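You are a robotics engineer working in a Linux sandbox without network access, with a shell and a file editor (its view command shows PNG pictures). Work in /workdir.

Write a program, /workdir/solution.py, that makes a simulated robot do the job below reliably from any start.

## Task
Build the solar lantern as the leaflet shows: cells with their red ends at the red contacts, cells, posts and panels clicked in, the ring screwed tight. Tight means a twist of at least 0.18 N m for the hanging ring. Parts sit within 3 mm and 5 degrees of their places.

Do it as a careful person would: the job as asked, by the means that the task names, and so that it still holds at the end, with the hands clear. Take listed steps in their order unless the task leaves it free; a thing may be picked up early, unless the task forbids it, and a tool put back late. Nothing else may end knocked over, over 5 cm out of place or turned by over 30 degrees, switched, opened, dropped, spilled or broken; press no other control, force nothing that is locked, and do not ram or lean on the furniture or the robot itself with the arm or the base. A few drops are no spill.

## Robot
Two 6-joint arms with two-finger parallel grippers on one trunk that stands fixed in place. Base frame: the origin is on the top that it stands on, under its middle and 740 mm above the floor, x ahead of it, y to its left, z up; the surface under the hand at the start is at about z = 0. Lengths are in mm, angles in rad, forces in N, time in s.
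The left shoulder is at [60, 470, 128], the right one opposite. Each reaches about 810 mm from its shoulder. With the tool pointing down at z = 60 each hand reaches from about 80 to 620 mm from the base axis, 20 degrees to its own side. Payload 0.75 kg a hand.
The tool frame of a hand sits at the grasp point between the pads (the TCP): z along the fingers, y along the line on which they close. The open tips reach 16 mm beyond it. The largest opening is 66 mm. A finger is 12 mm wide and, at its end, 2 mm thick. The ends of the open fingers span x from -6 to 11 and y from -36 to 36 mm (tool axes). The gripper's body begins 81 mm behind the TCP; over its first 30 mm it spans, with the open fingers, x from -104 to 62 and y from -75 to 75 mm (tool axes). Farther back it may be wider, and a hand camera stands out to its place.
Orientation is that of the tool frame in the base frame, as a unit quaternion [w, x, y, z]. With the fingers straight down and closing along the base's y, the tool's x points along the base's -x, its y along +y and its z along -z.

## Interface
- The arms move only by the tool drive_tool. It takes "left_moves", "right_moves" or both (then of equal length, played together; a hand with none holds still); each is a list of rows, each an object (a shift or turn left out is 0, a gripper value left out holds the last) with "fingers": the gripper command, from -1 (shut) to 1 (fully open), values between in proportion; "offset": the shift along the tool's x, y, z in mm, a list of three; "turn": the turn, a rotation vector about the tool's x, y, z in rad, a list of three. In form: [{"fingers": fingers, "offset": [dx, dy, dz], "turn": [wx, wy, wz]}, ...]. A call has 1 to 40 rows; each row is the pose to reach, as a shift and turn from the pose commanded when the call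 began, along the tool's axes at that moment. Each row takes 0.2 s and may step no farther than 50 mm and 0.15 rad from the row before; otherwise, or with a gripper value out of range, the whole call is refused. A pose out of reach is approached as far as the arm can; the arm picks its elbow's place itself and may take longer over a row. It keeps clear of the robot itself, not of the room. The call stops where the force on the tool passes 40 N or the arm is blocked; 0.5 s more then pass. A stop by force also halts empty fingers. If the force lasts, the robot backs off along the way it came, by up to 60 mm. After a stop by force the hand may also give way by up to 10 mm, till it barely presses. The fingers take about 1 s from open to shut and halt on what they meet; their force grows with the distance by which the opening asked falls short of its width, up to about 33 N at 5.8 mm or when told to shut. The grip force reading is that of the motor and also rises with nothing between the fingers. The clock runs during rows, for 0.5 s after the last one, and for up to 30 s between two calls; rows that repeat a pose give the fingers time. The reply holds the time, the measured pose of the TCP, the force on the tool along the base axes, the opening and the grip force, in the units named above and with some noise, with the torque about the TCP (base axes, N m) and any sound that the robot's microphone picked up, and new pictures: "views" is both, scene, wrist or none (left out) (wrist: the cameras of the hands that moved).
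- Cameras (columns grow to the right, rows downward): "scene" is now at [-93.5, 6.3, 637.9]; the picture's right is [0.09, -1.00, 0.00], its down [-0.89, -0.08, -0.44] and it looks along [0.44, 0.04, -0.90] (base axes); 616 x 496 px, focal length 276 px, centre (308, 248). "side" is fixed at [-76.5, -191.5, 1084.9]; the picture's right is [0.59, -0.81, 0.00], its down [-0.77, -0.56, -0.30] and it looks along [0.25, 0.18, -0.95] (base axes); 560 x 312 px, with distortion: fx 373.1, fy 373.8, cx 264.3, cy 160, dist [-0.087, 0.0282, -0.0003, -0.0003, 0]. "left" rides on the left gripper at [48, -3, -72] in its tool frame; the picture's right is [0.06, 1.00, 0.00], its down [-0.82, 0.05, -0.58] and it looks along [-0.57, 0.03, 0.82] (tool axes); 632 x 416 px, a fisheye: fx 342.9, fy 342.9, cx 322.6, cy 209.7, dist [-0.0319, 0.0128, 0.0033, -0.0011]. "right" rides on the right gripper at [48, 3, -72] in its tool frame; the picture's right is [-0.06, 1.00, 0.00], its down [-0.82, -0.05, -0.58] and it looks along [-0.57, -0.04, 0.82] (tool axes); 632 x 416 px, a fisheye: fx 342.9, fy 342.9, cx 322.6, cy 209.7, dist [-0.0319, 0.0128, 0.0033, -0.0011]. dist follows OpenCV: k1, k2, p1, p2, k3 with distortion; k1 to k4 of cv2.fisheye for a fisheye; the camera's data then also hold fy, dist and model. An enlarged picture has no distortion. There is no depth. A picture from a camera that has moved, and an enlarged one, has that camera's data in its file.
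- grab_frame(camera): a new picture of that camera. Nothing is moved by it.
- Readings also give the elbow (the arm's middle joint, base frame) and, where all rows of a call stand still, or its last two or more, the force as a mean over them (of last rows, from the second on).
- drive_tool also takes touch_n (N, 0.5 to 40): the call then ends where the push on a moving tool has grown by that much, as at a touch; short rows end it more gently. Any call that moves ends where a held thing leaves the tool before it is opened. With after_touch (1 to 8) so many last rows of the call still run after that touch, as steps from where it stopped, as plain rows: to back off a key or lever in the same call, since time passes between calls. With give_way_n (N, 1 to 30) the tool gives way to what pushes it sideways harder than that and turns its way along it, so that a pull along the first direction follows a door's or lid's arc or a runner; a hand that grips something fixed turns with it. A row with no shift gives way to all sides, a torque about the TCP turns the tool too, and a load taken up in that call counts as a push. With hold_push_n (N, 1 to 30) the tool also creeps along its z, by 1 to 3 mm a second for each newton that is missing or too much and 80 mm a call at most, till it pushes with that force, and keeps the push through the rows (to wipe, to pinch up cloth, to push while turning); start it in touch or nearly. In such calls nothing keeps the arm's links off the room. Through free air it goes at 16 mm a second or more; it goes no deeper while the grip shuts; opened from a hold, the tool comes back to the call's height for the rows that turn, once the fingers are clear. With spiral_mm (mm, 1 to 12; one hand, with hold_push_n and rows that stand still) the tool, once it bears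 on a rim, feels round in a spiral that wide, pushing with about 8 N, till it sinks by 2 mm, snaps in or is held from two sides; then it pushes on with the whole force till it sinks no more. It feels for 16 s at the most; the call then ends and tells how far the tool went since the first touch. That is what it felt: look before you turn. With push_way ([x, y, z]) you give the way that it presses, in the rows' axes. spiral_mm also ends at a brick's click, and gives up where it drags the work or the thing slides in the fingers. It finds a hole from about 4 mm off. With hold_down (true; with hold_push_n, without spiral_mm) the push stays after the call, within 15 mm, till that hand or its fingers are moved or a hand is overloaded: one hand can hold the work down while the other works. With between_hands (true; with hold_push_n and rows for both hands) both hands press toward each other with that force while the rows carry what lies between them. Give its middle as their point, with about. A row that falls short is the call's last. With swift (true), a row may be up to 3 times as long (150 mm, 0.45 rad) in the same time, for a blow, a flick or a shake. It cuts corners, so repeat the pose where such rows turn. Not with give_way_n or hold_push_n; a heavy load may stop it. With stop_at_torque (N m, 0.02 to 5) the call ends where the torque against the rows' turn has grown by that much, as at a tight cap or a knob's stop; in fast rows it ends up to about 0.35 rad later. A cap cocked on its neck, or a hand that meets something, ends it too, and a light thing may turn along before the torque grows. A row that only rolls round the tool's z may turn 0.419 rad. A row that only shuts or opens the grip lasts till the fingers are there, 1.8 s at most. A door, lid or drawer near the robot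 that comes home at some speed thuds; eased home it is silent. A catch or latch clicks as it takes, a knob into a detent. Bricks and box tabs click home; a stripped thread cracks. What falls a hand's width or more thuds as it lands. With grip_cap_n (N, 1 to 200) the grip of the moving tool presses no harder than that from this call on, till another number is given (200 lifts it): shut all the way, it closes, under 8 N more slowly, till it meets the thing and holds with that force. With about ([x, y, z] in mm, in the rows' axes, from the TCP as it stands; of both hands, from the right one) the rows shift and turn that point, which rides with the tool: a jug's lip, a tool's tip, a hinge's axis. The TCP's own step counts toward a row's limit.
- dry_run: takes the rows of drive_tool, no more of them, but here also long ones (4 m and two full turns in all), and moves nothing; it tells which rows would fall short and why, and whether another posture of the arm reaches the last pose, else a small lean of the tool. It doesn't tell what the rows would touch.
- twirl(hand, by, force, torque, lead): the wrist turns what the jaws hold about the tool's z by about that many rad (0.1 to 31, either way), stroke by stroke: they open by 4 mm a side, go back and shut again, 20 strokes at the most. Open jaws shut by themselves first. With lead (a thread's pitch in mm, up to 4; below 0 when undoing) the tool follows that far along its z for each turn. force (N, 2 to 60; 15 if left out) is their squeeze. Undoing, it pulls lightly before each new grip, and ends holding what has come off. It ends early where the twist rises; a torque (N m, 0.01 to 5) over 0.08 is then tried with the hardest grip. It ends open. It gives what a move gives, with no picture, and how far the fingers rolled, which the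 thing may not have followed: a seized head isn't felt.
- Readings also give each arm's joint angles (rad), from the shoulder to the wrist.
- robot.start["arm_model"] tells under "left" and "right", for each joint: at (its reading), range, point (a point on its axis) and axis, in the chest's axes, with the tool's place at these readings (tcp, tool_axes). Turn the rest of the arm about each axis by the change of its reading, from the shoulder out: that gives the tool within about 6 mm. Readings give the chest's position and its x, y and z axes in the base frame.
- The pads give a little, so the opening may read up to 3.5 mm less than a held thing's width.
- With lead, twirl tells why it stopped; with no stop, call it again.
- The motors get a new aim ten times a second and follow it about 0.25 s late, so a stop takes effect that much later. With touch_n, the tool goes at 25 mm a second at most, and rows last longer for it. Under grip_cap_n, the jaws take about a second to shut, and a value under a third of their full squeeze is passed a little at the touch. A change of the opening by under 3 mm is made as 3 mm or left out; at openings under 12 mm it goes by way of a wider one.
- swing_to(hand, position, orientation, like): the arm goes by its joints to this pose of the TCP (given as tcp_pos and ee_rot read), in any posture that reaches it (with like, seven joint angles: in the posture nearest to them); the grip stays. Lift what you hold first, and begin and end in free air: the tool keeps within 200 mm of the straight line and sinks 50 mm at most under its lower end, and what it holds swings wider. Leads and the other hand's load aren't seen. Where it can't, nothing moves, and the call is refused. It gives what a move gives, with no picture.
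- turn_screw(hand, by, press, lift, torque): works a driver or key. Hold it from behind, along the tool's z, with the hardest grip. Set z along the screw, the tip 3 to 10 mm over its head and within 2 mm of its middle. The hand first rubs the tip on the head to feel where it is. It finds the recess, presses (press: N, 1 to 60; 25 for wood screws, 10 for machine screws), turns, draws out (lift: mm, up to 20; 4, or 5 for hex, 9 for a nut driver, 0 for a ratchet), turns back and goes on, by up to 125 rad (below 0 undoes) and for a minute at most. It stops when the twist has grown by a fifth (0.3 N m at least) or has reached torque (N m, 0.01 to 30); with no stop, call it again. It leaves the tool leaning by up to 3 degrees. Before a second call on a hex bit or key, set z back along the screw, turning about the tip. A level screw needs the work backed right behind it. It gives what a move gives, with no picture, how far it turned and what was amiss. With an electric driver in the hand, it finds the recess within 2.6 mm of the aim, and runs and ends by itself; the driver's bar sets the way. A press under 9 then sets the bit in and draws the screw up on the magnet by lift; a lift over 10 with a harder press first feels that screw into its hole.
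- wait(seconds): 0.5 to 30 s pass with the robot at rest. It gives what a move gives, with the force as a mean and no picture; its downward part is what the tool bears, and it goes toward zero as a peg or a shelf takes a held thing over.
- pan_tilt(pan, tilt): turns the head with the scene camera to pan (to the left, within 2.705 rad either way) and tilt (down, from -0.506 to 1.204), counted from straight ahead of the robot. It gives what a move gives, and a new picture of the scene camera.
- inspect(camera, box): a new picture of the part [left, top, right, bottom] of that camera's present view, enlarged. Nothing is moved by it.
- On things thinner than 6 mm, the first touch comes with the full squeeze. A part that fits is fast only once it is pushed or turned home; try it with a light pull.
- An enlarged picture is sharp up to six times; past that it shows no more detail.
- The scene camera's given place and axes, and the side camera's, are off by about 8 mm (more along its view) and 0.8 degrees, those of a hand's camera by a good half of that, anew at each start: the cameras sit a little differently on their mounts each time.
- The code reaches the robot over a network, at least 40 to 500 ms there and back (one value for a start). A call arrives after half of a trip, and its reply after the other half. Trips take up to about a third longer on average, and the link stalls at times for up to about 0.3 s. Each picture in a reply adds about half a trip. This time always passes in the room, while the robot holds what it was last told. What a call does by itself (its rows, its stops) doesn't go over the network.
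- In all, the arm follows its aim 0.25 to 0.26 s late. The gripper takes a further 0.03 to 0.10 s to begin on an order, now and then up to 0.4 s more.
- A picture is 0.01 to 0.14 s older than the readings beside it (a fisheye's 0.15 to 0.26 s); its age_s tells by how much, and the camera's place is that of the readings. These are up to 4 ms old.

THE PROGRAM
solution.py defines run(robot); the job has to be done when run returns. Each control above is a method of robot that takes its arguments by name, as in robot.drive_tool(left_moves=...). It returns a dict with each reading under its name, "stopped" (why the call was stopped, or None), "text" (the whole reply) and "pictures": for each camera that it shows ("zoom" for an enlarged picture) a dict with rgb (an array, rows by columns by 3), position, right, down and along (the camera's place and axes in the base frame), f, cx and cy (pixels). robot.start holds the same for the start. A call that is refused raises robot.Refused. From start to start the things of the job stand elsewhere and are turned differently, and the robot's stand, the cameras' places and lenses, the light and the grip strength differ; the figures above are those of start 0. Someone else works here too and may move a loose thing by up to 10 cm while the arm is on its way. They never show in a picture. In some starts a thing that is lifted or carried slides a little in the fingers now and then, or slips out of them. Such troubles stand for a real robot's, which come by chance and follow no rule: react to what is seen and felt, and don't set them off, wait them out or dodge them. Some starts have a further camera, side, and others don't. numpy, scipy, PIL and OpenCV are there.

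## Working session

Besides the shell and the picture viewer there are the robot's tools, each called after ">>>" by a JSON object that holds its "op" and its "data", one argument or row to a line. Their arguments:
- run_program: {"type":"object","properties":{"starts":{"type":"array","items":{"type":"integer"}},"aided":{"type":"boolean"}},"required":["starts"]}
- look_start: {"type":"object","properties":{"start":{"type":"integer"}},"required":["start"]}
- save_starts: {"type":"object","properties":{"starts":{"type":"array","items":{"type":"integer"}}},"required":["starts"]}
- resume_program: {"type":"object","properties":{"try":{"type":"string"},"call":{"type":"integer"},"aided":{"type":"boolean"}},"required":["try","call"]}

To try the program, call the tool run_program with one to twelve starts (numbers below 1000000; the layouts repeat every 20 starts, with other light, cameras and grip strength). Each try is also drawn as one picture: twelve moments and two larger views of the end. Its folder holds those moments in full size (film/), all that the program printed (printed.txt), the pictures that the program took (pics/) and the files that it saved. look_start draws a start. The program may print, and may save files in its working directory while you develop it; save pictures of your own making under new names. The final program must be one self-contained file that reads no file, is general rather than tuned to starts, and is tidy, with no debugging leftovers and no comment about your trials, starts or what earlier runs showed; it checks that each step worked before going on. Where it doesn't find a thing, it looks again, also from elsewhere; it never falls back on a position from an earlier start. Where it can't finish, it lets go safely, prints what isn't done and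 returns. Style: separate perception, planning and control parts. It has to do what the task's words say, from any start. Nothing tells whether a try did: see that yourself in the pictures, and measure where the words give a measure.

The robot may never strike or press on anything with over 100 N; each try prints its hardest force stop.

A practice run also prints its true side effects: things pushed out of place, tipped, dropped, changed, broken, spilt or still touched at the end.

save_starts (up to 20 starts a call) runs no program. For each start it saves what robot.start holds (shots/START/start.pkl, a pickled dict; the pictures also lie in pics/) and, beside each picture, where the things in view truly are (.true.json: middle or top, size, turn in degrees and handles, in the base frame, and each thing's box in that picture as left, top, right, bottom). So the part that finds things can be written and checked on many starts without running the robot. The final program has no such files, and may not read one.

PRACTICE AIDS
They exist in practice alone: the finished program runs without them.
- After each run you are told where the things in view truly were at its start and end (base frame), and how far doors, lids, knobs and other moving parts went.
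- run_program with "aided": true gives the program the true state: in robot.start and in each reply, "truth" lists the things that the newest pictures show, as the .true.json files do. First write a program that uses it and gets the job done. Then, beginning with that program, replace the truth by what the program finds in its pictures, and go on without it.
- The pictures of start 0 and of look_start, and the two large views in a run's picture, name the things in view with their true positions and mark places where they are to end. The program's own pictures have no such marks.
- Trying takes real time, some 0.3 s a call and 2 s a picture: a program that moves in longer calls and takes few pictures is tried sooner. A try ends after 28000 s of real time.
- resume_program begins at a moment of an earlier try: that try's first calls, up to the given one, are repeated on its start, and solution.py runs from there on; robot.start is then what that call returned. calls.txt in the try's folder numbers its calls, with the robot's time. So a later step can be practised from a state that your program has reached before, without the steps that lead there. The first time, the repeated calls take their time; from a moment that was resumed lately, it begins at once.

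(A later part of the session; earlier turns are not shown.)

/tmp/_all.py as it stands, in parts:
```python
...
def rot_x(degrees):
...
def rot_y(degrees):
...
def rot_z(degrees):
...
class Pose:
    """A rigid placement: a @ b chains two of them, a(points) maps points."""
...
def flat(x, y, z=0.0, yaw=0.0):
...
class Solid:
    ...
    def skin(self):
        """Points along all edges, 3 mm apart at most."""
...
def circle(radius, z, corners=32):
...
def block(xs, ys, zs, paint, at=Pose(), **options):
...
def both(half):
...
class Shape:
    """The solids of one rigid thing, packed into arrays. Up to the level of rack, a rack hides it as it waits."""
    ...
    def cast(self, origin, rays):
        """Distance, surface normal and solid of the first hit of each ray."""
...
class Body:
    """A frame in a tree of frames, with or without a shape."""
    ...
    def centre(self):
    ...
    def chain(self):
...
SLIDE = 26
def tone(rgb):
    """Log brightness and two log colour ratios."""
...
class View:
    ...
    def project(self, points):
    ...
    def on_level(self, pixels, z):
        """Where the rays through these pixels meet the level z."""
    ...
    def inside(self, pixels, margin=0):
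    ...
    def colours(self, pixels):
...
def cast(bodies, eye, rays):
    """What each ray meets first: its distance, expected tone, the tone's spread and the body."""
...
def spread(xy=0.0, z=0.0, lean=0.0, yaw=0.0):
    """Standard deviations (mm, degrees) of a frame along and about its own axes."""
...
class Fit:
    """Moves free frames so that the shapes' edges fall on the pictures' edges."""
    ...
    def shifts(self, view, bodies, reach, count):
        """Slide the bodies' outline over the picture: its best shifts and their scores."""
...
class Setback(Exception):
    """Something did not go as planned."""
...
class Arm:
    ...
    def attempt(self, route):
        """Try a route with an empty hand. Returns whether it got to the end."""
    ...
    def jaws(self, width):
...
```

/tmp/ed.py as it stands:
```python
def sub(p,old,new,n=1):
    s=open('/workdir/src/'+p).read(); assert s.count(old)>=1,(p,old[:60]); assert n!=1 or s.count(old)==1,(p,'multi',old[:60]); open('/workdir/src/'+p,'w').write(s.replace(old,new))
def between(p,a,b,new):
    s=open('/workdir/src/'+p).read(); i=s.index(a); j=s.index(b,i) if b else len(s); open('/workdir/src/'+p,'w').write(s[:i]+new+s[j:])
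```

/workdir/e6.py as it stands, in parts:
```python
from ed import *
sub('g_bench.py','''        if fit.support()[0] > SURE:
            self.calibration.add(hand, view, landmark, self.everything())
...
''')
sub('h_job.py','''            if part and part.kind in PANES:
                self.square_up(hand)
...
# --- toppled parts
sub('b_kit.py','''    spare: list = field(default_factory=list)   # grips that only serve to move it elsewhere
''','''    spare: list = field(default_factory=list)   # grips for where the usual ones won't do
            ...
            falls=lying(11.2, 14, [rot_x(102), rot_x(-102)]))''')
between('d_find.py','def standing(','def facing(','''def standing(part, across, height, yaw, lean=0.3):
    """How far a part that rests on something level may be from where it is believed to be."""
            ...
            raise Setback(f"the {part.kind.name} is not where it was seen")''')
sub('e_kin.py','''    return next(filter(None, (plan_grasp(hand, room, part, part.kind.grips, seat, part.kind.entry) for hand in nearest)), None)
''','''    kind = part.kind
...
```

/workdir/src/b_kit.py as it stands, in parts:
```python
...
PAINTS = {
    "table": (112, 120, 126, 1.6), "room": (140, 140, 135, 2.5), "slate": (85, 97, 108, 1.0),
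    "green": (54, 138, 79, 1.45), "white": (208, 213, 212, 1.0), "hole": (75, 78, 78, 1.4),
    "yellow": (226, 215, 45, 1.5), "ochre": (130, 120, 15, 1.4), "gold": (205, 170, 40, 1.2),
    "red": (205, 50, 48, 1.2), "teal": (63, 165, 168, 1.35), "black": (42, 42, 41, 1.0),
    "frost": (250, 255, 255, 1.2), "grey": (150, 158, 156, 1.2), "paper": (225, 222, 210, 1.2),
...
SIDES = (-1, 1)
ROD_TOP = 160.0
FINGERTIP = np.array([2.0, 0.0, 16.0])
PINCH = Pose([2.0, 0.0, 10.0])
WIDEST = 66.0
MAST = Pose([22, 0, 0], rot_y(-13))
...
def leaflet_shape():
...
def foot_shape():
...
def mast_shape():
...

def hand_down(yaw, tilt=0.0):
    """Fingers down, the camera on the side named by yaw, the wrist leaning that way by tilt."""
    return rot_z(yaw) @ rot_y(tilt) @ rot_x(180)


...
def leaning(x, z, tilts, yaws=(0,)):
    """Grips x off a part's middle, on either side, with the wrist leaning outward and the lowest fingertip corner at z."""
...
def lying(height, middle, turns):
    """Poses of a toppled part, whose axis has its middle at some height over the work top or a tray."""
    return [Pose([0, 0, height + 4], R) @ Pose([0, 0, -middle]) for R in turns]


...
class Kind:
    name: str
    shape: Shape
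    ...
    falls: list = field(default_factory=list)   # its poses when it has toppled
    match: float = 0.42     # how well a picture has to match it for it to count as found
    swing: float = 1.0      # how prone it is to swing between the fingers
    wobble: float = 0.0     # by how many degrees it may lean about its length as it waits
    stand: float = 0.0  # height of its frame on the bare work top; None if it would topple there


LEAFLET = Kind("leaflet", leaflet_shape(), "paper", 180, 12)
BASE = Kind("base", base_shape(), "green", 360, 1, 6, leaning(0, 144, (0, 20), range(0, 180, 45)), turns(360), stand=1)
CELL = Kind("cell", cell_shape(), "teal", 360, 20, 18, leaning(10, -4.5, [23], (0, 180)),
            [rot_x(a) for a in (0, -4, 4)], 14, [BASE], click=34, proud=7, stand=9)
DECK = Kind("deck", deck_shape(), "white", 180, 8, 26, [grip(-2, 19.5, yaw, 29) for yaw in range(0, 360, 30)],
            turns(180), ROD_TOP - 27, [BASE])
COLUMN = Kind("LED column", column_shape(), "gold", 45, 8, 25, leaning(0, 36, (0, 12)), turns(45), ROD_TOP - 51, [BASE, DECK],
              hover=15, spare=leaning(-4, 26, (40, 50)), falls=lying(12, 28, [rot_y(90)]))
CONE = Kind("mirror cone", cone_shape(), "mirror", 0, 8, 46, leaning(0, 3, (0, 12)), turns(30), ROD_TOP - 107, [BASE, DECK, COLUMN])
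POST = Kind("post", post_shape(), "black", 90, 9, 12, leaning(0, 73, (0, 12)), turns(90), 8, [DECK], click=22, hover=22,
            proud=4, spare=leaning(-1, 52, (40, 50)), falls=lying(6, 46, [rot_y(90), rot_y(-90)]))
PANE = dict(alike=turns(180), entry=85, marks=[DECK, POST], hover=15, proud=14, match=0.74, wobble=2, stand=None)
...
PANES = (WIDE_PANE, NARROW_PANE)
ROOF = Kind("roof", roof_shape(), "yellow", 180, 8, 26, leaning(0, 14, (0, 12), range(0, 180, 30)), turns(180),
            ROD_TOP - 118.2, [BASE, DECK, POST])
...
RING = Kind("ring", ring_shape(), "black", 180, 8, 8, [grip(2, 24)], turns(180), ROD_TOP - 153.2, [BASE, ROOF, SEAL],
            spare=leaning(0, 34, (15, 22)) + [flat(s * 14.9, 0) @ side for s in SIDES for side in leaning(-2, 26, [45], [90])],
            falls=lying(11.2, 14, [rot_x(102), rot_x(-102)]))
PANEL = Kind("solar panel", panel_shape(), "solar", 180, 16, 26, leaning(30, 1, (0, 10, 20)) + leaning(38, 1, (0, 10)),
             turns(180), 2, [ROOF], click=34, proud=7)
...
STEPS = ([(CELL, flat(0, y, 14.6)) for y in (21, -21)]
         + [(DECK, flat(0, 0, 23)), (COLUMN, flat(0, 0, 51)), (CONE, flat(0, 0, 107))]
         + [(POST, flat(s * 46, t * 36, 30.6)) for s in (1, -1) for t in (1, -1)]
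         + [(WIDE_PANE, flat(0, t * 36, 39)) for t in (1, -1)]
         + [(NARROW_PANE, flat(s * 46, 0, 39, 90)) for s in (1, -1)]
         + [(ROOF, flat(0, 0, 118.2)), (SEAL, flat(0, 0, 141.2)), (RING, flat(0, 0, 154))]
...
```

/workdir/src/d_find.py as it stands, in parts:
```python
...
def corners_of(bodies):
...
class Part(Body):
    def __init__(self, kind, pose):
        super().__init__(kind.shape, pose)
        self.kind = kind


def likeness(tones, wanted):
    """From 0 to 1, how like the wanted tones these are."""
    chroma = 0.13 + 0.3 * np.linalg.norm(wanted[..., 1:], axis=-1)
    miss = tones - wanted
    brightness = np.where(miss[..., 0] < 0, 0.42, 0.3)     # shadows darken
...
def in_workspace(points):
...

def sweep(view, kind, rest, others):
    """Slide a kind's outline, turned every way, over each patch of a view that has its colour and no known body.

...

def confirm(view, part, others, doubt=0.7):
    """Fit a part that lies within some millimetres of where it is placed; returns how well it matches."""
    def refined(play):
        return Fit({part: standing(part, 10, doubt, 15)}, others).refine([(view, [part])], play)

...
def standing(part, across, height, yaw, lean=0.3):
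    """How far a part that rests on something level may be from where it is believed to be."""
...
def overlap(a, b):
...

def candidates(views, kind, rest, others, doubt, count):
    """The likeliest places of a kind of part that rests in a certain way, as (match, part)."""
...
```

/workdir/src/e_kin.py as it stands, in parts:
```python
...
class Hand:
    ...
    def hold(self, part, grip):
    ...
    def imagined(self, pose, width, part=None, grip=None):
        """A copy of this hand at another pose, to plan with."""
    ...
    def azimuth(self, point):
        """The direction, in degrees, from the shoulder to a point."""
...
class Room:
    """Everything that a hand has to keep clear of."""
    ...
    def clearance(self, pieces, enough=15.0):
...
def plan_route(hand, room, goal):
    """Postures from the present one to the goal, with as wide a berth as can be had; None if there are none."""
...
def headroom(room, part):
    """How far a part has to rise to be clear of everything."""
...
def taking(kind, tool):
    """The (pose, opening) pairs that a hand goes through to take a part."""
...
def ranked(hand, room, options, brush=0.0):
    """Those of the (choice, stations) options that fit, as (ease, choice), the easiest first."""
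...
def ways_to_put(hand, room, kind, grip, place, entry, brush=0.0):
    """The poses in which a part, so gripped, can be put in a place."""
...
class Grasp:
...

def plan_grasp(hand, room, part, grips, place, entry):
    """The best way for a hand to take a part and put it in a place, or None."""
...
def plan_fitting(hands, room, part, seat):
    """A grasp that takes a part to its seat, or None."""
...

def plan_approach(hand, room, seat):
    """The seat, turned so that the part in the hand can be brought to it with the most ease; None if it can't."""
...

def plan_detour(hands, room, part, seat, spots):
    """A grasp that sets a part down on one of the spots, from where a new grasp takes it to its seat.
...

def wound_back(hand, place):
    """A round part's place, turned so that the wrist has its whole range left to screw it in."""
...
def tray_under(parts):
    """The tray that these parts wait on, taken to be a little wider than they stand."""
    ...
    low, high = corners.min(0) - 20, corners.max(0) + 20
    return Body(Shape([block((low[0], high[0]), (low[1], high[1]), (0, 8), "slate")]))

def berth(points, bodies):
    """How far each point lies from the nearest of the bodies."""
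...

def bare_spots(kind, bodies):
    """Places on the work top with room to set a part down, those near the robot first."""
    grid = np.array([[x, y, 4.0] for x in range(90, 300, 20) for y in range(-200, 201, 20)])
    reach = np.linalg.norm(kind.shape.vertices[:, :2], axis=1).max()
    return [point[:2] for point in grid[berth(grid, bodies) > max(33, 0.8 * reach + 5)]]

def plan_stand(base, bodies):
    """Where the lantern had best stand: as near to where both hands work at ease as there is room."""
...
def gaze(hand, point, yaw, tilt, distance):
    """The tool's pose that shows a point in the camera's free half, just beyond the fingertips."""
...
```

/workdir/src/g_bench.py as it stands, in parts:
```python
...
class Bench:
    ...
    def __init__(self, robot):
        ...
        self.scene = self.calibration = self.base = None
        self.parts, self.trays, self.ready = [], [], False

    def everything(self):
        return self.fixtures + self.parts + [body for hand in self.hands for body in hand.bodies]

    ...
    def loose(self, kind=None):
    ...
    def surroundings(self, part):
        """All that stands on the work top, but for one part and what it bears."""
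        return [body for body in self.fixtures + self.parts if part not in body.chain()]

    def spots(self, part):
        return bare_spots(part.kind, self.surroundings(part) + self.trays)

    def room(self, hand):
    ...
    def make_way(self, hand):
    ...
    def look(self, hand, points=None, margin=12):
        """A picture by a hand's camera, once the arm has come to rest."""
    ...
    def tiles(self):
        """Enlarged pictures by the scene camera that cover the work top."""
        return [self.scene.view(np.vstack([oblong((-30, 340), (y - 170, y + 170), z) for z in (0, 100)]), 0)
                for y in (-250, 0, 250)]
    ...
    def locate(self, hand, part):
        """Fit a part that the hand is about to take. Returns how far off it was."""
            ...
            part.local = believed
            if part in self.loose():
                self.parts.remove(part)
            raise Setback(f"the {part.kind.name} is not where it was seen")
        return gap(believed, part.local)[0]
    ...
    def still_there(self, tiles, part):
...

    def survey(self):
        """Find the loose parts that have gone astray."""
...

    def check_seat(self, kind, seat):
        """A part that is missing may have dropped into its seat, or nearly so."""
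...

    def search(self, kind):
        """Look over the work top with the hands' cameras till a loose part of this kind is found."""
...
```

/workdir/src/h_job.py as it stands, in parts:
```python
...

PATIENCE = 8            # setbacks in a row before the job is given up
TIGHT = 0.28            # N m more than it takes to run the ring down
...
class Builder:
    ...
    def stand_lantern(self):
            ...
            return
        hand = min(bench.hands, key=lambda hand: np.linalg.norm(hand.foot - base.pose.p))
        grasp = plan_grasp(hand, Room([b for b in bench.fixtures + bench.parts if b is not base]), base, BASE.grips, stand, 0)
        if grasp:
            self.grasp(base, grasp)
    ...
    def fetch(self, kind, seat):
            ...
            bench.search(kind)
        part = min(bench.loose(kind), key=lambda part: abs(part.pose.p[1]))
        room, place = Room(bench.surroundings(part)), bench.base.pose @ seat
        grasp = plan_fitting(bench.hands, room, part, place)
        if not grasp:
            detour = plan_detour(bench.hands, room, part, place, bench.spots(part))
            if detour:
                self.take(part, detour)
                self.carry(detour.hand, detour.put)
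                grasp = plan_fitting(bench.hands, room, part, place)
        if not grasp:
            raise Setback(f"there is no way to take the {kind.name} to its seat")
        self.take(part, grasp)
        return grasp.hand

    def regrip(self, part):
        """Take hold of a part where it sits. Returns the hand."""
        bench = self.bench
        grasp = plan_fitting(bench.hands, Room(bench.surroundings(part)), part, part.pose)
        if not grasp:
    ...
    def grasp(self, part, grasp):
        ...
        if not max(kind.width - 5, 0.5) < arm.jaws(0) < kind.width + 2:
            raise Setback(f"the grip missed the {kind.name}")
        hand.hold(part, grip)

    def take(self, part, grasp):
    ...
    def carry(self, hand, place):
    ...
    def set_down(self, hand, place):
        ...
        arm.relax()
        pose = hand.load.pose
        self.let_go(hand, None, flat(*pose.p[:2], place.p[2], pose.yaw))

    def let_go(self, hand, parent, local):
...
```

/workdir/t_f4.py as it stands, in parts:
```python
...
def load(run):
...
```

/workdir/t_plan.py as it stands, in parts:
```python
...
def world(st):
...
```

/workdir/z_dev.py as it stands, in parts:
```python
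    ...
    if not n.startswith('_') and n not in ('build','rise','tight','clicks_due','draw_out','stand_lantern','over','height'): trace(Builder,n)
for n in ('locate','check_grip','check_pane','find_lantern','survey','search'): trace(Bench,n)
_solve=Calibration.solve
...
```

```bash
cd /workdir && cat > /tmp/e4.py <<'EOF'
from ed import *
K,F,E,G,H='b_kit.py','d_find.py','e_kin.py','g_bench.py','h_job.py'
# --- kit
sub(K,'''    """Poses of a toppled part, whose axis has its middle at some height over the work top or a tray."""
    return [Pose([0, 0, height + 4], R)''','''    """Poses of a toppled part, whose axis has its middle at some height over the work top."""
    return [Pose([0, 0, height], R)''')
sub(K,'''    stand: float = 0.0  # height of its frame on the bare work top; None if it would topple there
''','''    stand: float = 0.0  # height of its frame on the bare work top; None if it would topple there

    @property
    def upright(self):
        return [] if self.stand is None else [flat(0, 0, self.stand)]
''')
sub(K,'''14, [BASE], click=34, proud=7, stand=9)''','''14, [BASE], click=34, proud=7, stand=9,
            spare=leaning(0, -4, (0, 20), (0, 180)) + leaning(16, -4, [0], (0, 180)))''')
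sub(K,'spare=leaning(-4, 26, (40, 50)), falls','spare=leaning(-4, 26, (40, 50)) + leaning(-5, 23, [90]), falls')
sub(K,'spare=leaning(-1, 52, (40, 50)), falls','spare=leaning(-1, 52, (40, 50)) + leaning(-3, 42, [90]), falls')
sub(K,'leaning(-2, 26, [45], [90])]','leaning(-2, 26, (45, 90), [90])]')
sub(K,'ROD_TOP = 160.0\n','ROD_TOP = 160.0\nTRAY_TOP = 8.0\n')
# --- finding
between(F,'def sweep(','def confirm(','''def patches(view, kind, others, astray):
    """The pixels that have a kind's colour and show no known body, and by how much what lies there is raised.

    A part that has gone astray may also lie on one of the broad ones."""
    grid = np.stack(np.meshgrid(np.arange(0, view.width, 4), np.arange(0, view.height, 4)), -1).reshape(-1, 2)
    key = tone(0.85 * np.array(PAINTS[kind.key][:3]))
    grid = grid[(likeness(tone(view.colours(grid)[:, 0]), key) > 0.3) & in_workspace(view.on_level(grid, TRAY_TOP))]
    eye, rays = view.camera.pose.p, view.rays(grid)
    depth, expected, _, met = cast(others, eye, rays)
    broad = np.array([astray and isinstance(body, Part) and body.kind in (BASE, DECK, ROOF) for body in others] + [False])
    free = (met < 0) | (broad[met] & (likeness(expected, key) < 0.25))
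    return grid[free], np.where(met < 0, 0, eye[2] + np.minimum(depth, 1e4) * rays[:, 2] - TRAY_TOP)[free]


def sweep(view, kind, rest, others, astray):
    """Slide a kind's outline, turned every way, over each patch of a view that may show it.

    Returns (score, pose) of the likeliest places."""
    middle = rest(kind.shape.centre * [1, 1, 0] + [0, 0, np.median(kind.shape.skin[:, 2])])
    grid, raised = patches(view, kind, others, astray)
    cells, members, counts = np.unique(grid // (4 * SLIDE), axis=0, return_inverse=True, return_counts=True)
    period = np.clip(kind.period if rest.lean < 1 else 180, 1, 180)
    step = np.clip(900 / np.ptp(rest(kind.shape.vertices), axis=0)[:2].max(), 6, 23)
    found = []
    for cell in np.flatnonzero(counts > 3):
        anchor, lift = (cells[cell] + 0.5) * 4 * SLIDE, np.median(raised[members.ravel() == cell])
        for yaw in np.linspace(-period / 2, period / 2, int(period / step) + 1, endpoint=False):
            def lying_at(pixel):
                return Pose(view.on_level(pixel, middle[2] + lift)[0] - rot_z(yaw) @ middle, rot_z(yaw)) @ rest

            trial = Body(kind.shape, lying_at(anchor))
            for score, shift in Fit({trial: spread()}, []).shifts(view, [trial], 2 * SLIDE, 3)[1]:
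                if np.abs(grid - (anchor + shift)).max(1).min() < 14:
                    found.append((score, lying_at(anchor + shift)))
    return found


''')
sub(F,'''def confirm(view, part, others, doubt=0.7):''','''def confirm(view, part, others, doubt=0.7, lean=0.3):''')
sub(F,'standing(part, 10, doubt, 15)','standing(part, 10, doubt, 15, lean)')
between(F,'def candidates(',None,'''def candidates(views, kind, rest, others, doubt, astray, count):
    """The likeliest places of a kind of part that rests in a certain way, as (match, part)."""
    places = [(score, pose, view) for view in views for score, pose in sweep(view, kind, rest, others, astray)]
    tried = []
    for _, pose, view in sorted(places, key=lambda entry: -entry[0]):
        part = Part(kind, pose)
        if (len(tried) < count and view.inside(view.project(corners_of([part]))).mean() > 0.7
                and all(np.linalg.norm(part.centre - other.centre) > (20 if match > 0.55 else 4) for match, other in tried)):
            tried.append((confirm(view, part, others, doubt, 2 if astray else 0.3), part))
    return tried


def find_parts(views, kinds, others, doubt=0.7, astray=False):
    """Look for one part for each entry of kinds; returns those that were found.

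    Parts that have gone astray may have toppled, or lie askew."""
    found, missing = [], list(kinds)
    leaflets = [body for body in others if body.shape is LEAFLET.shape]
    for _ in range(2):
        tried = [entry for kind in dict.fromkeys(missing)
                 for rest in [flat(0, 0, kind.rest)] + [fall.raised(TRAY_TOP / 2) for fall in kind.falls if astray]
                 for entry in candidates(views, kind, rest, others + found, doubt, astray, 4 + 2 * missing.count(kind))]
        for match, part in sorted(tried, key=lambda entry: -entry[0]):
            if match > part.kind.match and part.kind in missing and not any(overlap(part, other) for other in found + leaflets):
                missing.remove(part.kind)
                found.append(part)
    return found
''')
# --- planning
between(E,'def plan_detour(','def wound_back(','''def relayings(hands, room, part, rests, spots):
    """The grasps that set a part down on one of the spots, in one of its ways of resting."""
    for spot, hand, rest, turn in itertools.product(spots, hands, rests, (0, 35, -35, 90)):
        place = flat(*spot, 0, hand.azimuth(spot) + turn) @ rest
        grasp = plan_grasp(hand, room, part, part.kind.grips + part.kind.spare, place, 0)
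        if grasp:
            yield grasp


def plan_detour(hands, room, part, seat, spots):
    """A grasp that stands a part on one of the spots, from where a new grasp takes it to its seat.

    A spot is preferred from which that works even if the part is set down a little amiss."""
    kind, narrow = part.kind, None
    for grasp in relayings(hands, room, part, kind.upright, spots):
        if plan_fitting(hands, room, Part(kind, grasp.put), seat):
            if all(plan_fitting(hands, room, Part(kind, grasp.put @ flat(4 * s, 4 * t, 0, 6 * s)), seat) for s in SIDES for t in SIDES):
                return grasp
            narrow = narrow or grasp
    return narrow


def plan_turn(hands, room, part, seat, spots):
    """A grasp that lays a toppled part down anew, so that it can be righted."""
    for grasp in relayings(hands, room, part, part.kind.falls, spots[::3]):
        laid = Part(part.kind, grasp.put)
        if plan_fitting(hands, room, laid, seat) or plan_detour(hands, room, laid, seat, spots[::3]):
            return grasp
    return None


def plan_rest(hand, room, spots):
    """A place on one of the spots where the part in the hand can be set down, or None."""
    kind = hand.load.kind
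    for rest, spot in itertools.product((kind.upright or [Pose()]) + kind.falls, spots):
        place = flat(*spot, 0, hand.azimuth(spot) if kind.falls else hand.load.pose.yaw) @ rest
        for _, pose in ways_to_put(hand, room, kind, hand.grip, place, 0, 2.0):
            if plan_route(hand, room, pose.raised(10) @ hand.grip):
                return pose
    return None


''')
sub(E,'(0, 8), "slate")]))','(0, TRAY_TOP), "slate")]))')
sub(E,'''    return [point[:2] for point in grid[berth(grid, bodies) > max(33, 0.8 * reach + 5)]]''',
'''    free = (berth(grid, bodies) > max(33, 0.8 * reach + 5)) & (np.linalg.norm(grid - MAST.p, axis=1) > 100)
    return [point[:2] for point in grid[free]]''')
EOF
python3 /tmp/e4.py; cat > t_ly.py <<'EOF'
exec(open('/workdir/t_plan.py').read().split("if __name__")[0])
rng=np.random.default_rng(int(sys.argv[1]))
for st in (3,10) if sys.argv[1]=='0' else (14,8):
    hands,parts=world(st); base=parts[0]; fix=[Body(foot_shape(),Pose(h.foot)) for h in hands]+[Body(mast_shape()),Body(leaflet_shape(),flat(345,0))]
    trays=[tray_under([p for p in parts[1:] if p.pose.p[1]*s>0]) for s in SIDES]
    base.local=plan_stand(base,fix+parts[1:])
    for kind,seat in STEPS:
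        part=min([p for p in parts if p.kind is kind and p.parent is None],key=lambda p:abs(p.pose.p[1]))
        others=[p for p in parts+fix if p is not part]; room=Room(others); home=part.pose
        if kind.falls and (kind is not POST or seat.p[0]*seat.p[1]>0):
            out=[]
            while len(out)<6:
                xy=home.p[:2]+(base.pose.p[:2]-home.p[:2])*rng.uniform(0,.6)+rng.normal(0,30,2)
                part.local=flat(*xy,4,rng.uniform(0,360))@kind.falls[0]
                if room.clearance([(part.shape,part.pose)])<1: continue
                t=time.time(); place=base.pose@seat; spots=bare_spots(kind,others+trays)
                g=plan_fitting(hands,room,part,place)
                d=None if g else plan_detour(hands,room,part,place,spots); t1=time.time()-t
                u=None if g or d else plan_turn(hands,room,part,place,spots)
                out.append((g.hand.side[0] if g else 'D' if d else 'T'+u.hand.side[0]+str(u.put.p[:2].round())+str(u.put.R[:2,2].round(1)) if u else f'NONE{part.centre[:2].round()}')+f':{t1:.0f}+{time.time()-t-t1:.0f}s')
            print(st,kind.name,len(spots),' '.join(out),flush=True)
        part.parent=base; part.local=seat
EOF
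(OMP_NUM_THREADS=1 timeout 500 python3 t_ly.py 0 > /tmp/c0.txt 2>&1 &  OMP_NUM_THREADS=1 timeout 500 python3 t_ly.py 1 > /tmp/c1.txt 2>&1; wait); cat /tmp/c0.txt /tmp/c1.txt
```

```text
3 LED column 37 r:1+0s r:1+0s r:1+0s r:0+0s r:1+0s r:1+0s
3 post 37 Tl[114. -41.][-0.5 -0.8]:51+1s NONE[185. 158.]:46+32s NONE[145. 198.]:54+38s NONE[175. 155.]:57+40s Tl[ 62. -44.][ 0.6 -0.8]:54+17s D:2+0s
14 LED column 48 r:1+0s NONE[ 224. -131.]:123+41s r:1+0s r:1+0s r:1+0s r:1+0s
```

```bash
cd /workdir && cat > /tmp/e5.py <<'EOF'
from ed import *
K,F,E,G,H='b_kit.py','d_find.py','e_kin.py','g_bench.py','h_job.py'
between(E,'def plan_grasp(','def plan_approach(','''def ways_to_take(hand, room, part, grips):
    """For each of the grips that a hand can get on a part: (grip, ease, the turn that relabels the part's frame)."""
    turns = [Pose(R=R) for R in part.kind.alike]
    best = [(grip, ranked(hand, room, [(turn, taking(part.kind, part.pose @ turn @ grip)) for turn in turns])) for grip in grips]
    return [(grip, *takes[0]) for grip, takes in best if takes]


def plan_grasp(hand, room, part, takes, place, entry):
    """The best of a hand's ways to take a part that also puts it in a place, or None."""
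    kind, grasps = part.kind, []
    for grip, taking_ease, turn in takes:
        for putting_ease, put in ways_to_put(hand, room, kind, grip, place, entry)[:1]:
            awkward = 0.02 * (180 - grip.lean) + 0.1 * np.linalg.norm(grip(FINGERTIP)[:2])
            grasps.append((taking_ease + putting_ease - awkward, Grasp(hand, grip, turn, put)))
    for _, grasp in sorted(grasps, key=lambda entry: -entry[0]):
        lift = max(25, headroom(room, part))
        laden = hand.imagined((part.pose @ grasp.take @ grasp.grip).raised(lift), kind.width, part, grasp.grip)
        if laden.q is not None and plan_route(laden, room, (grasp.put @ grasp.grip).raised(entry + kind.hover)):
            return grasp
    return None


def plan_fitting(hands, room, part, seat):
    """A grasp that takes a part to its seat, or None."""
    nearest = sorted(hands, key=lambda hand: np.linalg.norm(hand.foot - [seat.p, part.pose.p], axis=1).sum())
    kind = part.kind
    grips = kind.spare if part.pose.lean > 45 and kind in (COLUMN, POST) else kind.grips
    grasps = (plan_grasp(hand, room, part, ways_to_take(hand, room, part, grips), seat, kind.entry) for hand in nearest)
    return next(filter(None, grasps), None)


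''')
between(E,'def relayings(','def plan_detour(','''def relayings(hands, room, part, grips, rests, spots):
    """The grasps that set a part down on one of the spots, in one of its ways of resting."""
    takes = {hand: ways_to_take(hand, room, part, grips) for hand in hands}
    for spot, hand, rest, turn in itertools.product(spots, hands, rests, (0, 35, -35, 90)):
        grasp = plan_grasp(hand, room, part, takes[hand], flat(*spot, 0, hand.azimuth(spot) + turn) @ rest, 0)
        if grasp:
            yield grasp


''')
sub(E,'relayings(hands, room, part, kind.upright, spots)','relayings(hands, room, part, kind.grips + kind.spare, kind.upright, spots)')
sub(E,'relayings(hands, room, part, part.kind.falls, spots[::3])','relayings(hands, room, part, part.kind.sideways, part.kind.falls, spots[::3])')
sub(H,'''        grasp = plan_grasp(hand, Room([b for b in bench.fixtures + bench.parts if b is not base]), base, BASE.grips, stand, 0)
''','''        room = Room([body for body in bench.fixtures + bench.parts if body is not base])
        grasp = plan_grasp(hand, room, base, ways_to_take(hand, room, base, BASE.grips), stand, 0)
''')
sub(K,''' + leaning(-5, 23, [90]), falls=lying(12, 28, [rot_y(90)]))''',''', falls=lying(12, 28, [rot_y(90)]),
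              sideways=leaning(-5, 23, (90, 70)))''')
sub(K,''' + leaning(-3, 42, [90]), falls=lying(6, 46, [rot_y(90), rot_y(-90)]))''',''', falls=lying(6, 46, [rot_y(90), rot_y(-90)]),
            sideways=[grip for z in (42, 20, 70) for grip in leaning(-2, z, (90, 65, 115))])''')
sub(K,'''leaning(-2, 26, (45, 90), [90])],
            falls=lying(11.2, 14, [rot_x(102), rot_x(-102)]))''','''leaning(-2, 26, [45], [90])],
            falls=lying(11.2, 14, [rot_x(102), rot_x(-102)]),
            sideways=[flat(s * 14.9, 0) @ side for s in SIDES for side in leaning(-2, 26, (78, 102), [90])])''')
sub(K,'''    match: float = 0.42''','''    sideways: list = field(default_factory=list)    # grips from above for when it has toppled
    match: float = 0.42''')
EOF
python3 /tmp/e5.py; (OMP_NUM_THREADS=1 timeout 400 python3 t_ly.py 0 > /tmp/c0.txt 2>&1 &  OMP_NUM_THREADS=1 timeout 400 python3 t_ly.py 1 > /tmp/c1.txt 2>&1; wait); cat /tmp/c0.txt /tmp/c1.txt
```

```text
3 LED column 37 r:1+0s r:0+0s r:1+0s Tr[124.  36.][-0.5  0.9]:1+8s r:1+0s r:1+0s
3 post 37 Tl[ 62. -44.][ 0.6 -0.8]:0+2s Tl[114. -41.][-0.5 -0.8]:0+3s Tl[114. -41.][-0.5 -0.8]:0+2s Tl[114. -41.][-0.5 -0.8]:1+3s Tl[ 62. -44.][ 0.6 -0.8]:1+3s D:2+0s
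3 post 37 Tl[ 62. -44.][ 0.6 -0.8]:0+5s l:0+0s Tl[ 62. -44.][ 0.6 -0.8]:1+5s l:0+0s Tl[ 62. -44.][ 0.6 -0.8]:0+4s Tl[ 62. -44.][ 0.6 -0.8]:0+4s
3 ring 37 Tr[ 79. -71.][ 0.8 -0.6]:0+6s NONE[  70. -320.]:0+0s D:5+0s Tr[ 79. -71.][ 0.8 -0.6]:0+6s NONE[  60. -336.]:0+0s Tr[ 79. -71.][ 0.8 -0.6]:0+6s
10 LED column 52 r:1+0s r:1+0s r:1+0s r:1+0s r:1+0s Tr[107. -88.][0.1 1. ]:1+6s
10 post 52 Tl[ 62. -44.][ 0.6 -0.8]:0+3s Tl[ 62. -44.][ 0.6 -0.8]:0+3s l:1+0s Tl[ 62. -44.][ 0.6 -0.8]:0+2s Tl[ 62. -44.][ 0.6 -0.8]:0+3s Tl[ 62. -44.][ 0.6 -0.8]:0+3s
10 post 52 Tl[ 62. -44.][ 0.6 -0.8]:0+4s l:1+0s Tl[ 62. -44.][ 0.6 -0.8]:0+4s Tl[ 62. -44.][ 0.6 -0.8]:0+4s Tl[ 62. -44.][ 0.6 -0.8]:0+4s Tl[ 62. -44.][ 0.6 -0.8]:0+3s
10 ring 52 Tr[ 79. -71.][ 0.8 -0.6]:0+4s Tr[ 79. -71.][ 0.8 -0.6]:0+3s D:3+0s D:3+0s Tr[ 79. -71.][ 0.8 -0.6]:0+4s D:3+0s
14 LED column 48 r:1+0s NONE[ 224. -131.]:1+0s r:1+0s r:1+0s r:1+0s r:1+0s
14 post 48 Tl[ 62. -44.][ 0.6 -0.8]:0+3s Tl[114. -41.][-0.5 -0.8]:0+3s Tl[ 62. -44.][ 0.6 -0.8]:0+2s Tl[ 62. -44.][ 0.6 -0.8]:0+3s Tl[ 62. -44.][ 0.6 -0.8]:0+3s l:1+0s
14 post 48 D:2+0s D:2+0s Tl[ 62. -44.][ 0.6 -0.8]:0+4s Tl[ 62. -44.][ 0.6 -0.8]:1+5s Tl[ 62. -44.][ 0.6 -0.8]:1+5s D:2+0s
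14 ring 48 D:3+0s Tr[ 79. -71.][ 0.8 -0.6]:0+5s Tr[ 79. -71.][ 0.8 -0.6]:0+5s Tr[102. -73.][-0.8 -0.5]:0+5s D:3+0s Tr[ 79. -71.][ 0.8 -0.6]:0+4s
8 LED column 51 r:1+0s Tr[124.  76.][-0.5  0.9]:1+14s r:0+0s r:1+0s Tr[124.  76.][-0.5  0.9]:1+12s r:1+0s
8 post 51 Tl[ 62. -44.][ 0.6 -0.8]:0+2s r:1+0s Tl[ 62. -44.][ 0.6 -0.8]:0+3s D:2+0s Tl[ 62. -44.][ 0.6 -0.8]:0+3s D:2+0s
8 post 51 Tl[ 62. -44.][ 0.6 -0.8]:0+5s NONE[192. 247.]:0+1s Tl[ 62. -44.][ 0.6 -0.8]:0+5s Tl[ 62. -44.][ 0.6 -0.8]:0+5s Tl[ 62. -44.][ 0.6 -0.8]:0+5s l:0+0s
8 ring 51 D:5+0s D:5+0s D:5+0s D:5+0s Tr[ 79. -71.][ 0.8 -0.6]:0+6s Tl[ 78. -73.][ 0.8 -0.5]:0+6s
```

```bash
cd /workdir && cat > /tmp/e6.py <<'EOF'
from ed import *
K,F,E,G,H='b_kit.py','d_find.py','e_kin.py','g_bench.py','h_job.py'
sub(K,'''            sideways=[flat(s * 14.9, 0) @ side for s in SIDES for side in leaning(-2, 26, (78, 102), [90])])''',
'''            sideways=[Pose([0, 0, 31.3], rot_y(a)) @ flat(14.9, 0) @ side
                      for a in (0, -60, -120, 180) for side in leaning(-2, -5, (68, 90, 112), [90])])''')
sub(K,'''def hand_down(''','''def snag_shape():
    return Shape([block(both(4), both(22), (FINGERTIP[2] - 3, FINGERTIP[2]), "black", seen=False)])


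def hand_down(''')
sub(E,'''def bare_spots(kind, bodies):''','''def bare_spots(part, bodies):''')
sub(E,'''    reach = np.linalg.norm(kind.shape.vertices[:, :2], axis=1).max()
''','''    reach = np.linalg.norm((corners_of([part]) - part.centre)[:, :2], axis=1).max()
''')
sub(G,'bare_spots(part.kind, ','bare_spots(part, ')
sub(G,'''        self.parts, self.trays, self.ready = [], [], False
''','''        self.parts, self.trays, self.ready = [], [], False
        self.snags = []     # where the fingers have met something unseen
        self.lost = {}      # for a kind of part, where one was last believed to be
''')
sub(G,'''        return [body for body in self.fixtures + self.parts if part not in body.chain()]''',
'''        return [body for body in self.fixtures + self.parts + self.snags if part not in body.chain()]''')
sub(G,'''(-30, 340), (y - 170''','''(-40, 340), (y - 170''')
sub(G,'''            if part in self.loose():
                self.parts.remove(part)
''','''            if part in self.loose():
                self.lose(part)
''')
between(G,'    def survey(self):','    def check_seat(','''    def lose(self, part):
        self.parts.remove(part)
        self.lost[part.kind] = part.centre * [1, 1, 0]

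    def survey(self):
        """Find the loose parts that have gone astray."""
        views = self.tiles()
        for part in [part for part in self.loose() if not self.still_there(views, part)]:
            self.lose(part)
        views += [self.scene.view(self.lost[kind] + circle(110, 0)) for kind in set(self.missing()) & set(self.lost)]
        self.parts += find_parts(views, self.missing(), self.everything(), astray=True)

''')
between(G,'    def search(self, kind):',None,'''    def peer_at(self, hand, point):
        """Bring a hand's camera over a point. Returns whether it got there."""
        self.make_way(hand)
        self.arms[hand].jaws(WIDEST)
        poses = (gaze(hand, point, hand.azimuth(point) + yaw, tilt, 250) for yaw, tilt in ((180, 0), (180, 25), (90, 0), (-90, 0)))
        route = next(filter(None, (plan_route(hand, self.room(hand), pose) for pose in poses)), None)
        return bool(route) and self.arms[hand].attempt(route)

    def nearest_hand(self, point):
        return min(self.hands, key=lambda hand: np.linalg.norm(hand.foot - point))

    def examine(self, part):
        """Take a close look at how a stray part lies."""
        hand = self.nearest_hand(part.centre)
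        if self.peer_at(hand, part.centre):
            self.locate(hand, part)

    def search(self, kind):
        """Look over the work top with the hands' cameras till a loose part of this kind is found."""
        points = [np.array([x, y, 0]) for x in (80, 230) for y in (-330, -190, -60, 60, 190, 330)]
        last = self.lost.get(kind, points[0])
        for point in sorted(points + [last], key=lambda point: np.linalg.norm(point - last)):
            hand = self.nearest_hand(point)
            if self.peer_at(hand, point):
                self.parts += find_parts([self.look(hand)], [kind], self.everything(), astray=True)
            if self.loose(kind):
                return
        raise Setback(f"no {kind.name} is to be found")
''')
between(H,'        part = min(bench.loose(kind), key','    def regrip(','''        part = min(bench.loose(kind), key=lambda part: abs(part.pose.p[1]))
        if self.setbacks:
            bench.examine(part)
        for _ in range(3):
            situation = bench.hands, Room(bench.surroundings(part)), part, bench.base.pose @ seat
            grasp = plan_fitting(*situation)
            if grasp:
                self.take(part, grasp)
                return grasp.hand
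            detour = plan_detour(*situation, bench.spots(part)) or plan_turn(*situation, bench.spots(part))
            if not detour:
                break
            self.take(part, detour)
            self.carry(detour.hand, detour.put)
        bench.snags = []
        raise Setback(f"there is no way to take the {kind.name} to its seat")

''')
sub(H,'''        hand = min(bench.hands, key=lambda hand: np.linalg.norm(hand.foot - base.pose.p))
''','''        hand = bench.nearest_hand(base.pose.p)
''')
sub(H,'''            raise Setback(f"the grip missed the {kind.name}")
        hand.hold(part, grip)
''','''            bench.snags.append(Body(snag_shape(), hand.tool.pose))
            raise Setback(f"the grip missed the {kind.name}")
        hand.hold(part, grip)
        bench.snags = []
''')
sub(H,'''        pose = hand.load.pose
        self.let_go(hand, None, flat(*pose.p[:2], place.p[2], pose.yaw))''','''        self.let_go(hand, None, Pose([*hand.load.pose.p[:2], place.p[2]], place.R))''')
sub(H,'PATIENCE = 8 ','PATIENCE = 10')
sub(E,'''    for grasp in relayings(hands, room, part, part.kind.sideways, part.kind.falls, spots[::3]):''',
'''    for grasp in relayings(hands, room, part, part.kind.sideways * (part.pose.lean > 45), part.kind.falls, spots[::3]):''')
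EOF
python3 /tmp/e6.py; sed -i 's/bare_spots(kind,/bare_spots(part,/' t_ly.py t_pl3.py; sed -i "s/for n in ('locate',/for n in ('examine','locate',/" z_dev.py; (OMP_NUM_THREADS=1 timeout 400 python3 t_ly.py 0 > /tmp/c0.txt 2>&1 &  OMP_NUM_THREADS=1 timeout 400 python3 t_ly.py 1 > /tmp/c1.txt 2>&1; wait); cat /tmp/c0.txt /tmp/c1.txt
```

```text
Traceback (most recent call last):
  File "/workdir/t_ly.py", line 19, in <module>
    u=None if g or d else plan_turn(hands,room,part,place,spots)
                          ~~~~~~~~~^^^^^^^^^^^^^^^^^^^^^^^^^^^^^
  File "/tmp/_all.py", line 1471, in plan_turn
    for grasp in relayings(hands, room, part, part.kind.sideways * (part.pose.lean > 45), part.kind.falls, spots[::3]):
                                              ~~~~~~~~~~~~~~~~~~~^~~~~~~~~~~~~~~~~~~~~~~
TypeError: can't multiply sequence by non-int of type 'numpy.bool'
Traceback (most recent call last):
  File "/workdir/t_ly.py", line 19, in <module>
    u=None if g or d else plan_turn(hands,room,part,place,spots)
                          ~~~~~~~~~^^^^^^^^^^^^^^^^^^^^^^^^^^^^^
  File "/tmp/_all.py", line 1471, in plan_turn
    for grasp in relayings(hands, room, part, part.kind.sideways * (part.pose.lean > 45), part.kind.falls, spots[::3]):
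                                              ~~~~~~~~~~~~~~~~~~~^~~~~~~~~~~~~~~~~~~~~~~
TypeError: can't multiply sequence by non-int of type 'numpy.bool'
```

```bash
cd /workdir && cat > /tmp/e7.py <<'EOF'
from ed import *
K,F,E,G,H='b_kit.py','d_find.py','e_kin.py','g_bench.py','h_job.py'
sub(E,'''    for grasp in relayings(hands, room, part, part.kind.sideways * (part.pose.lean > 45), part.kind.falls, spots[::3]):''',
'''    for grasp in relayings(hands, room, part, part.kind.sideways if part.toppled else [], part.kind.falls, spots[::3]):''')
sub(E,'part.pose.lean > 45 and kind in (COLUMN, POST)','part.toppled and kind in (COLUMN, POST)')
sub(F,'''        self.kind = kind

''','''        self.kind = kind

    @property
    def toppled(self):
        return self.pose.lean > 45

''')
sub(H,'''        if self.setbacks:
            bench.examine(part)
''','''        if bench.lost.pop(kind, None) is not None and kind not in PANES:
            bench.examine(part)
''')
sub(H,'''        bench.snags = []
        raise Setback(f"there is no way to take''','''        bench.snags = []
        bench.lose(part)
        raise Setback(f"there is no way to take''')
EOF
python3 /tmp/e7.py; (OMP_NUM_THREADS=1 timeout 400 python3 t_ly.py 0 > /tmp/c0.txt 2>&1 &  OMP_NUM_THREADS=1 timeout 400 python3 t_ly.py 1 > /tmp/c1.txt 2>&1; wait); cat /tmp/c0.txt /tmp/c1.txt | sed 's/\[[^]]*\]\[[^]]*\]//g'
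```

```text
3 LED column 37 r:1+0s r:0+0s r:1+0s Tr:1+7s r:1+0s r:1+0s
3 post 19 Tl:0+2s Tl:0+3s Tl:0+2s Tl:0+3s Tl:0+2s D:2+0s
3 post 19 Tl:0+4s l:0+0s Tl:0+5s l:0+0s Tl:0+5s Tl:0+5s
3 ring 37 Tr:0+8s Tr:0+9s D:4+0s Tr:0+5s Tr:0+6s Tr:0+8s
10 LED column 52 r:1+0s r:1+0s r:1+0s r:1+0s r:1+0s Tr:1+6s
10 post 32 Tl:0+3s Tl:1+3s l:1+0s Tl:0+3s Tl:1+3s Tl:0+2s
10 post 32 Tl:0+4s l:1+0s Tl:0+5s Tl:0+4s Tl:0+5s Tl:0+4s
10 ring 52 Tr:0+6s Tr:0+5s D:3+0s D:3+0s Tr:0+5s D:3+0s
14 LED column 48 r:1+0s NONE[ 224. -131.]:1+0s r:1+0s r:1+0s r:1+0s r:1+0s
14 post 26 Tl:0+2s Tl:0+2s Tl:0+2s Tl:0+3s Tl:0+2s l:1+0s
14 post 26 D:2+0s D:2+0s Tl:0+3s Tl:0+4s Tl:0+5s D:2+0s
14 ring 48 D:3+0s Tr:0+6s Tr:0+6s Tr:0+5s D:3+0s Tr:0+5s
8 LED column 51 r:1+0s Tr:1+13s r:0+0s r:1+0s Tr:1+14s r:1+0s
8 post 27 Tl:0+2s r:1+0s Tl:1+4s D:2+0s Tl:1+3s D:2+0s
8 post 27 Tl:0+4s NONE[192. 247.]:0+1s Tl:0+5s Tl:0+5s Tl:0+5s l:1+0s
8 ring 51 D:6+0s D:6+0s D:6+0s D:5+0s Tr:0+7s Tr:0+8s
```

```bash
cd /workdir && python3 build.py z_dev.py x_job.py x_drop.py "DROPS=(1,3,4,5,6,7,8)" STOP=9
```

```text
2697 lines
```

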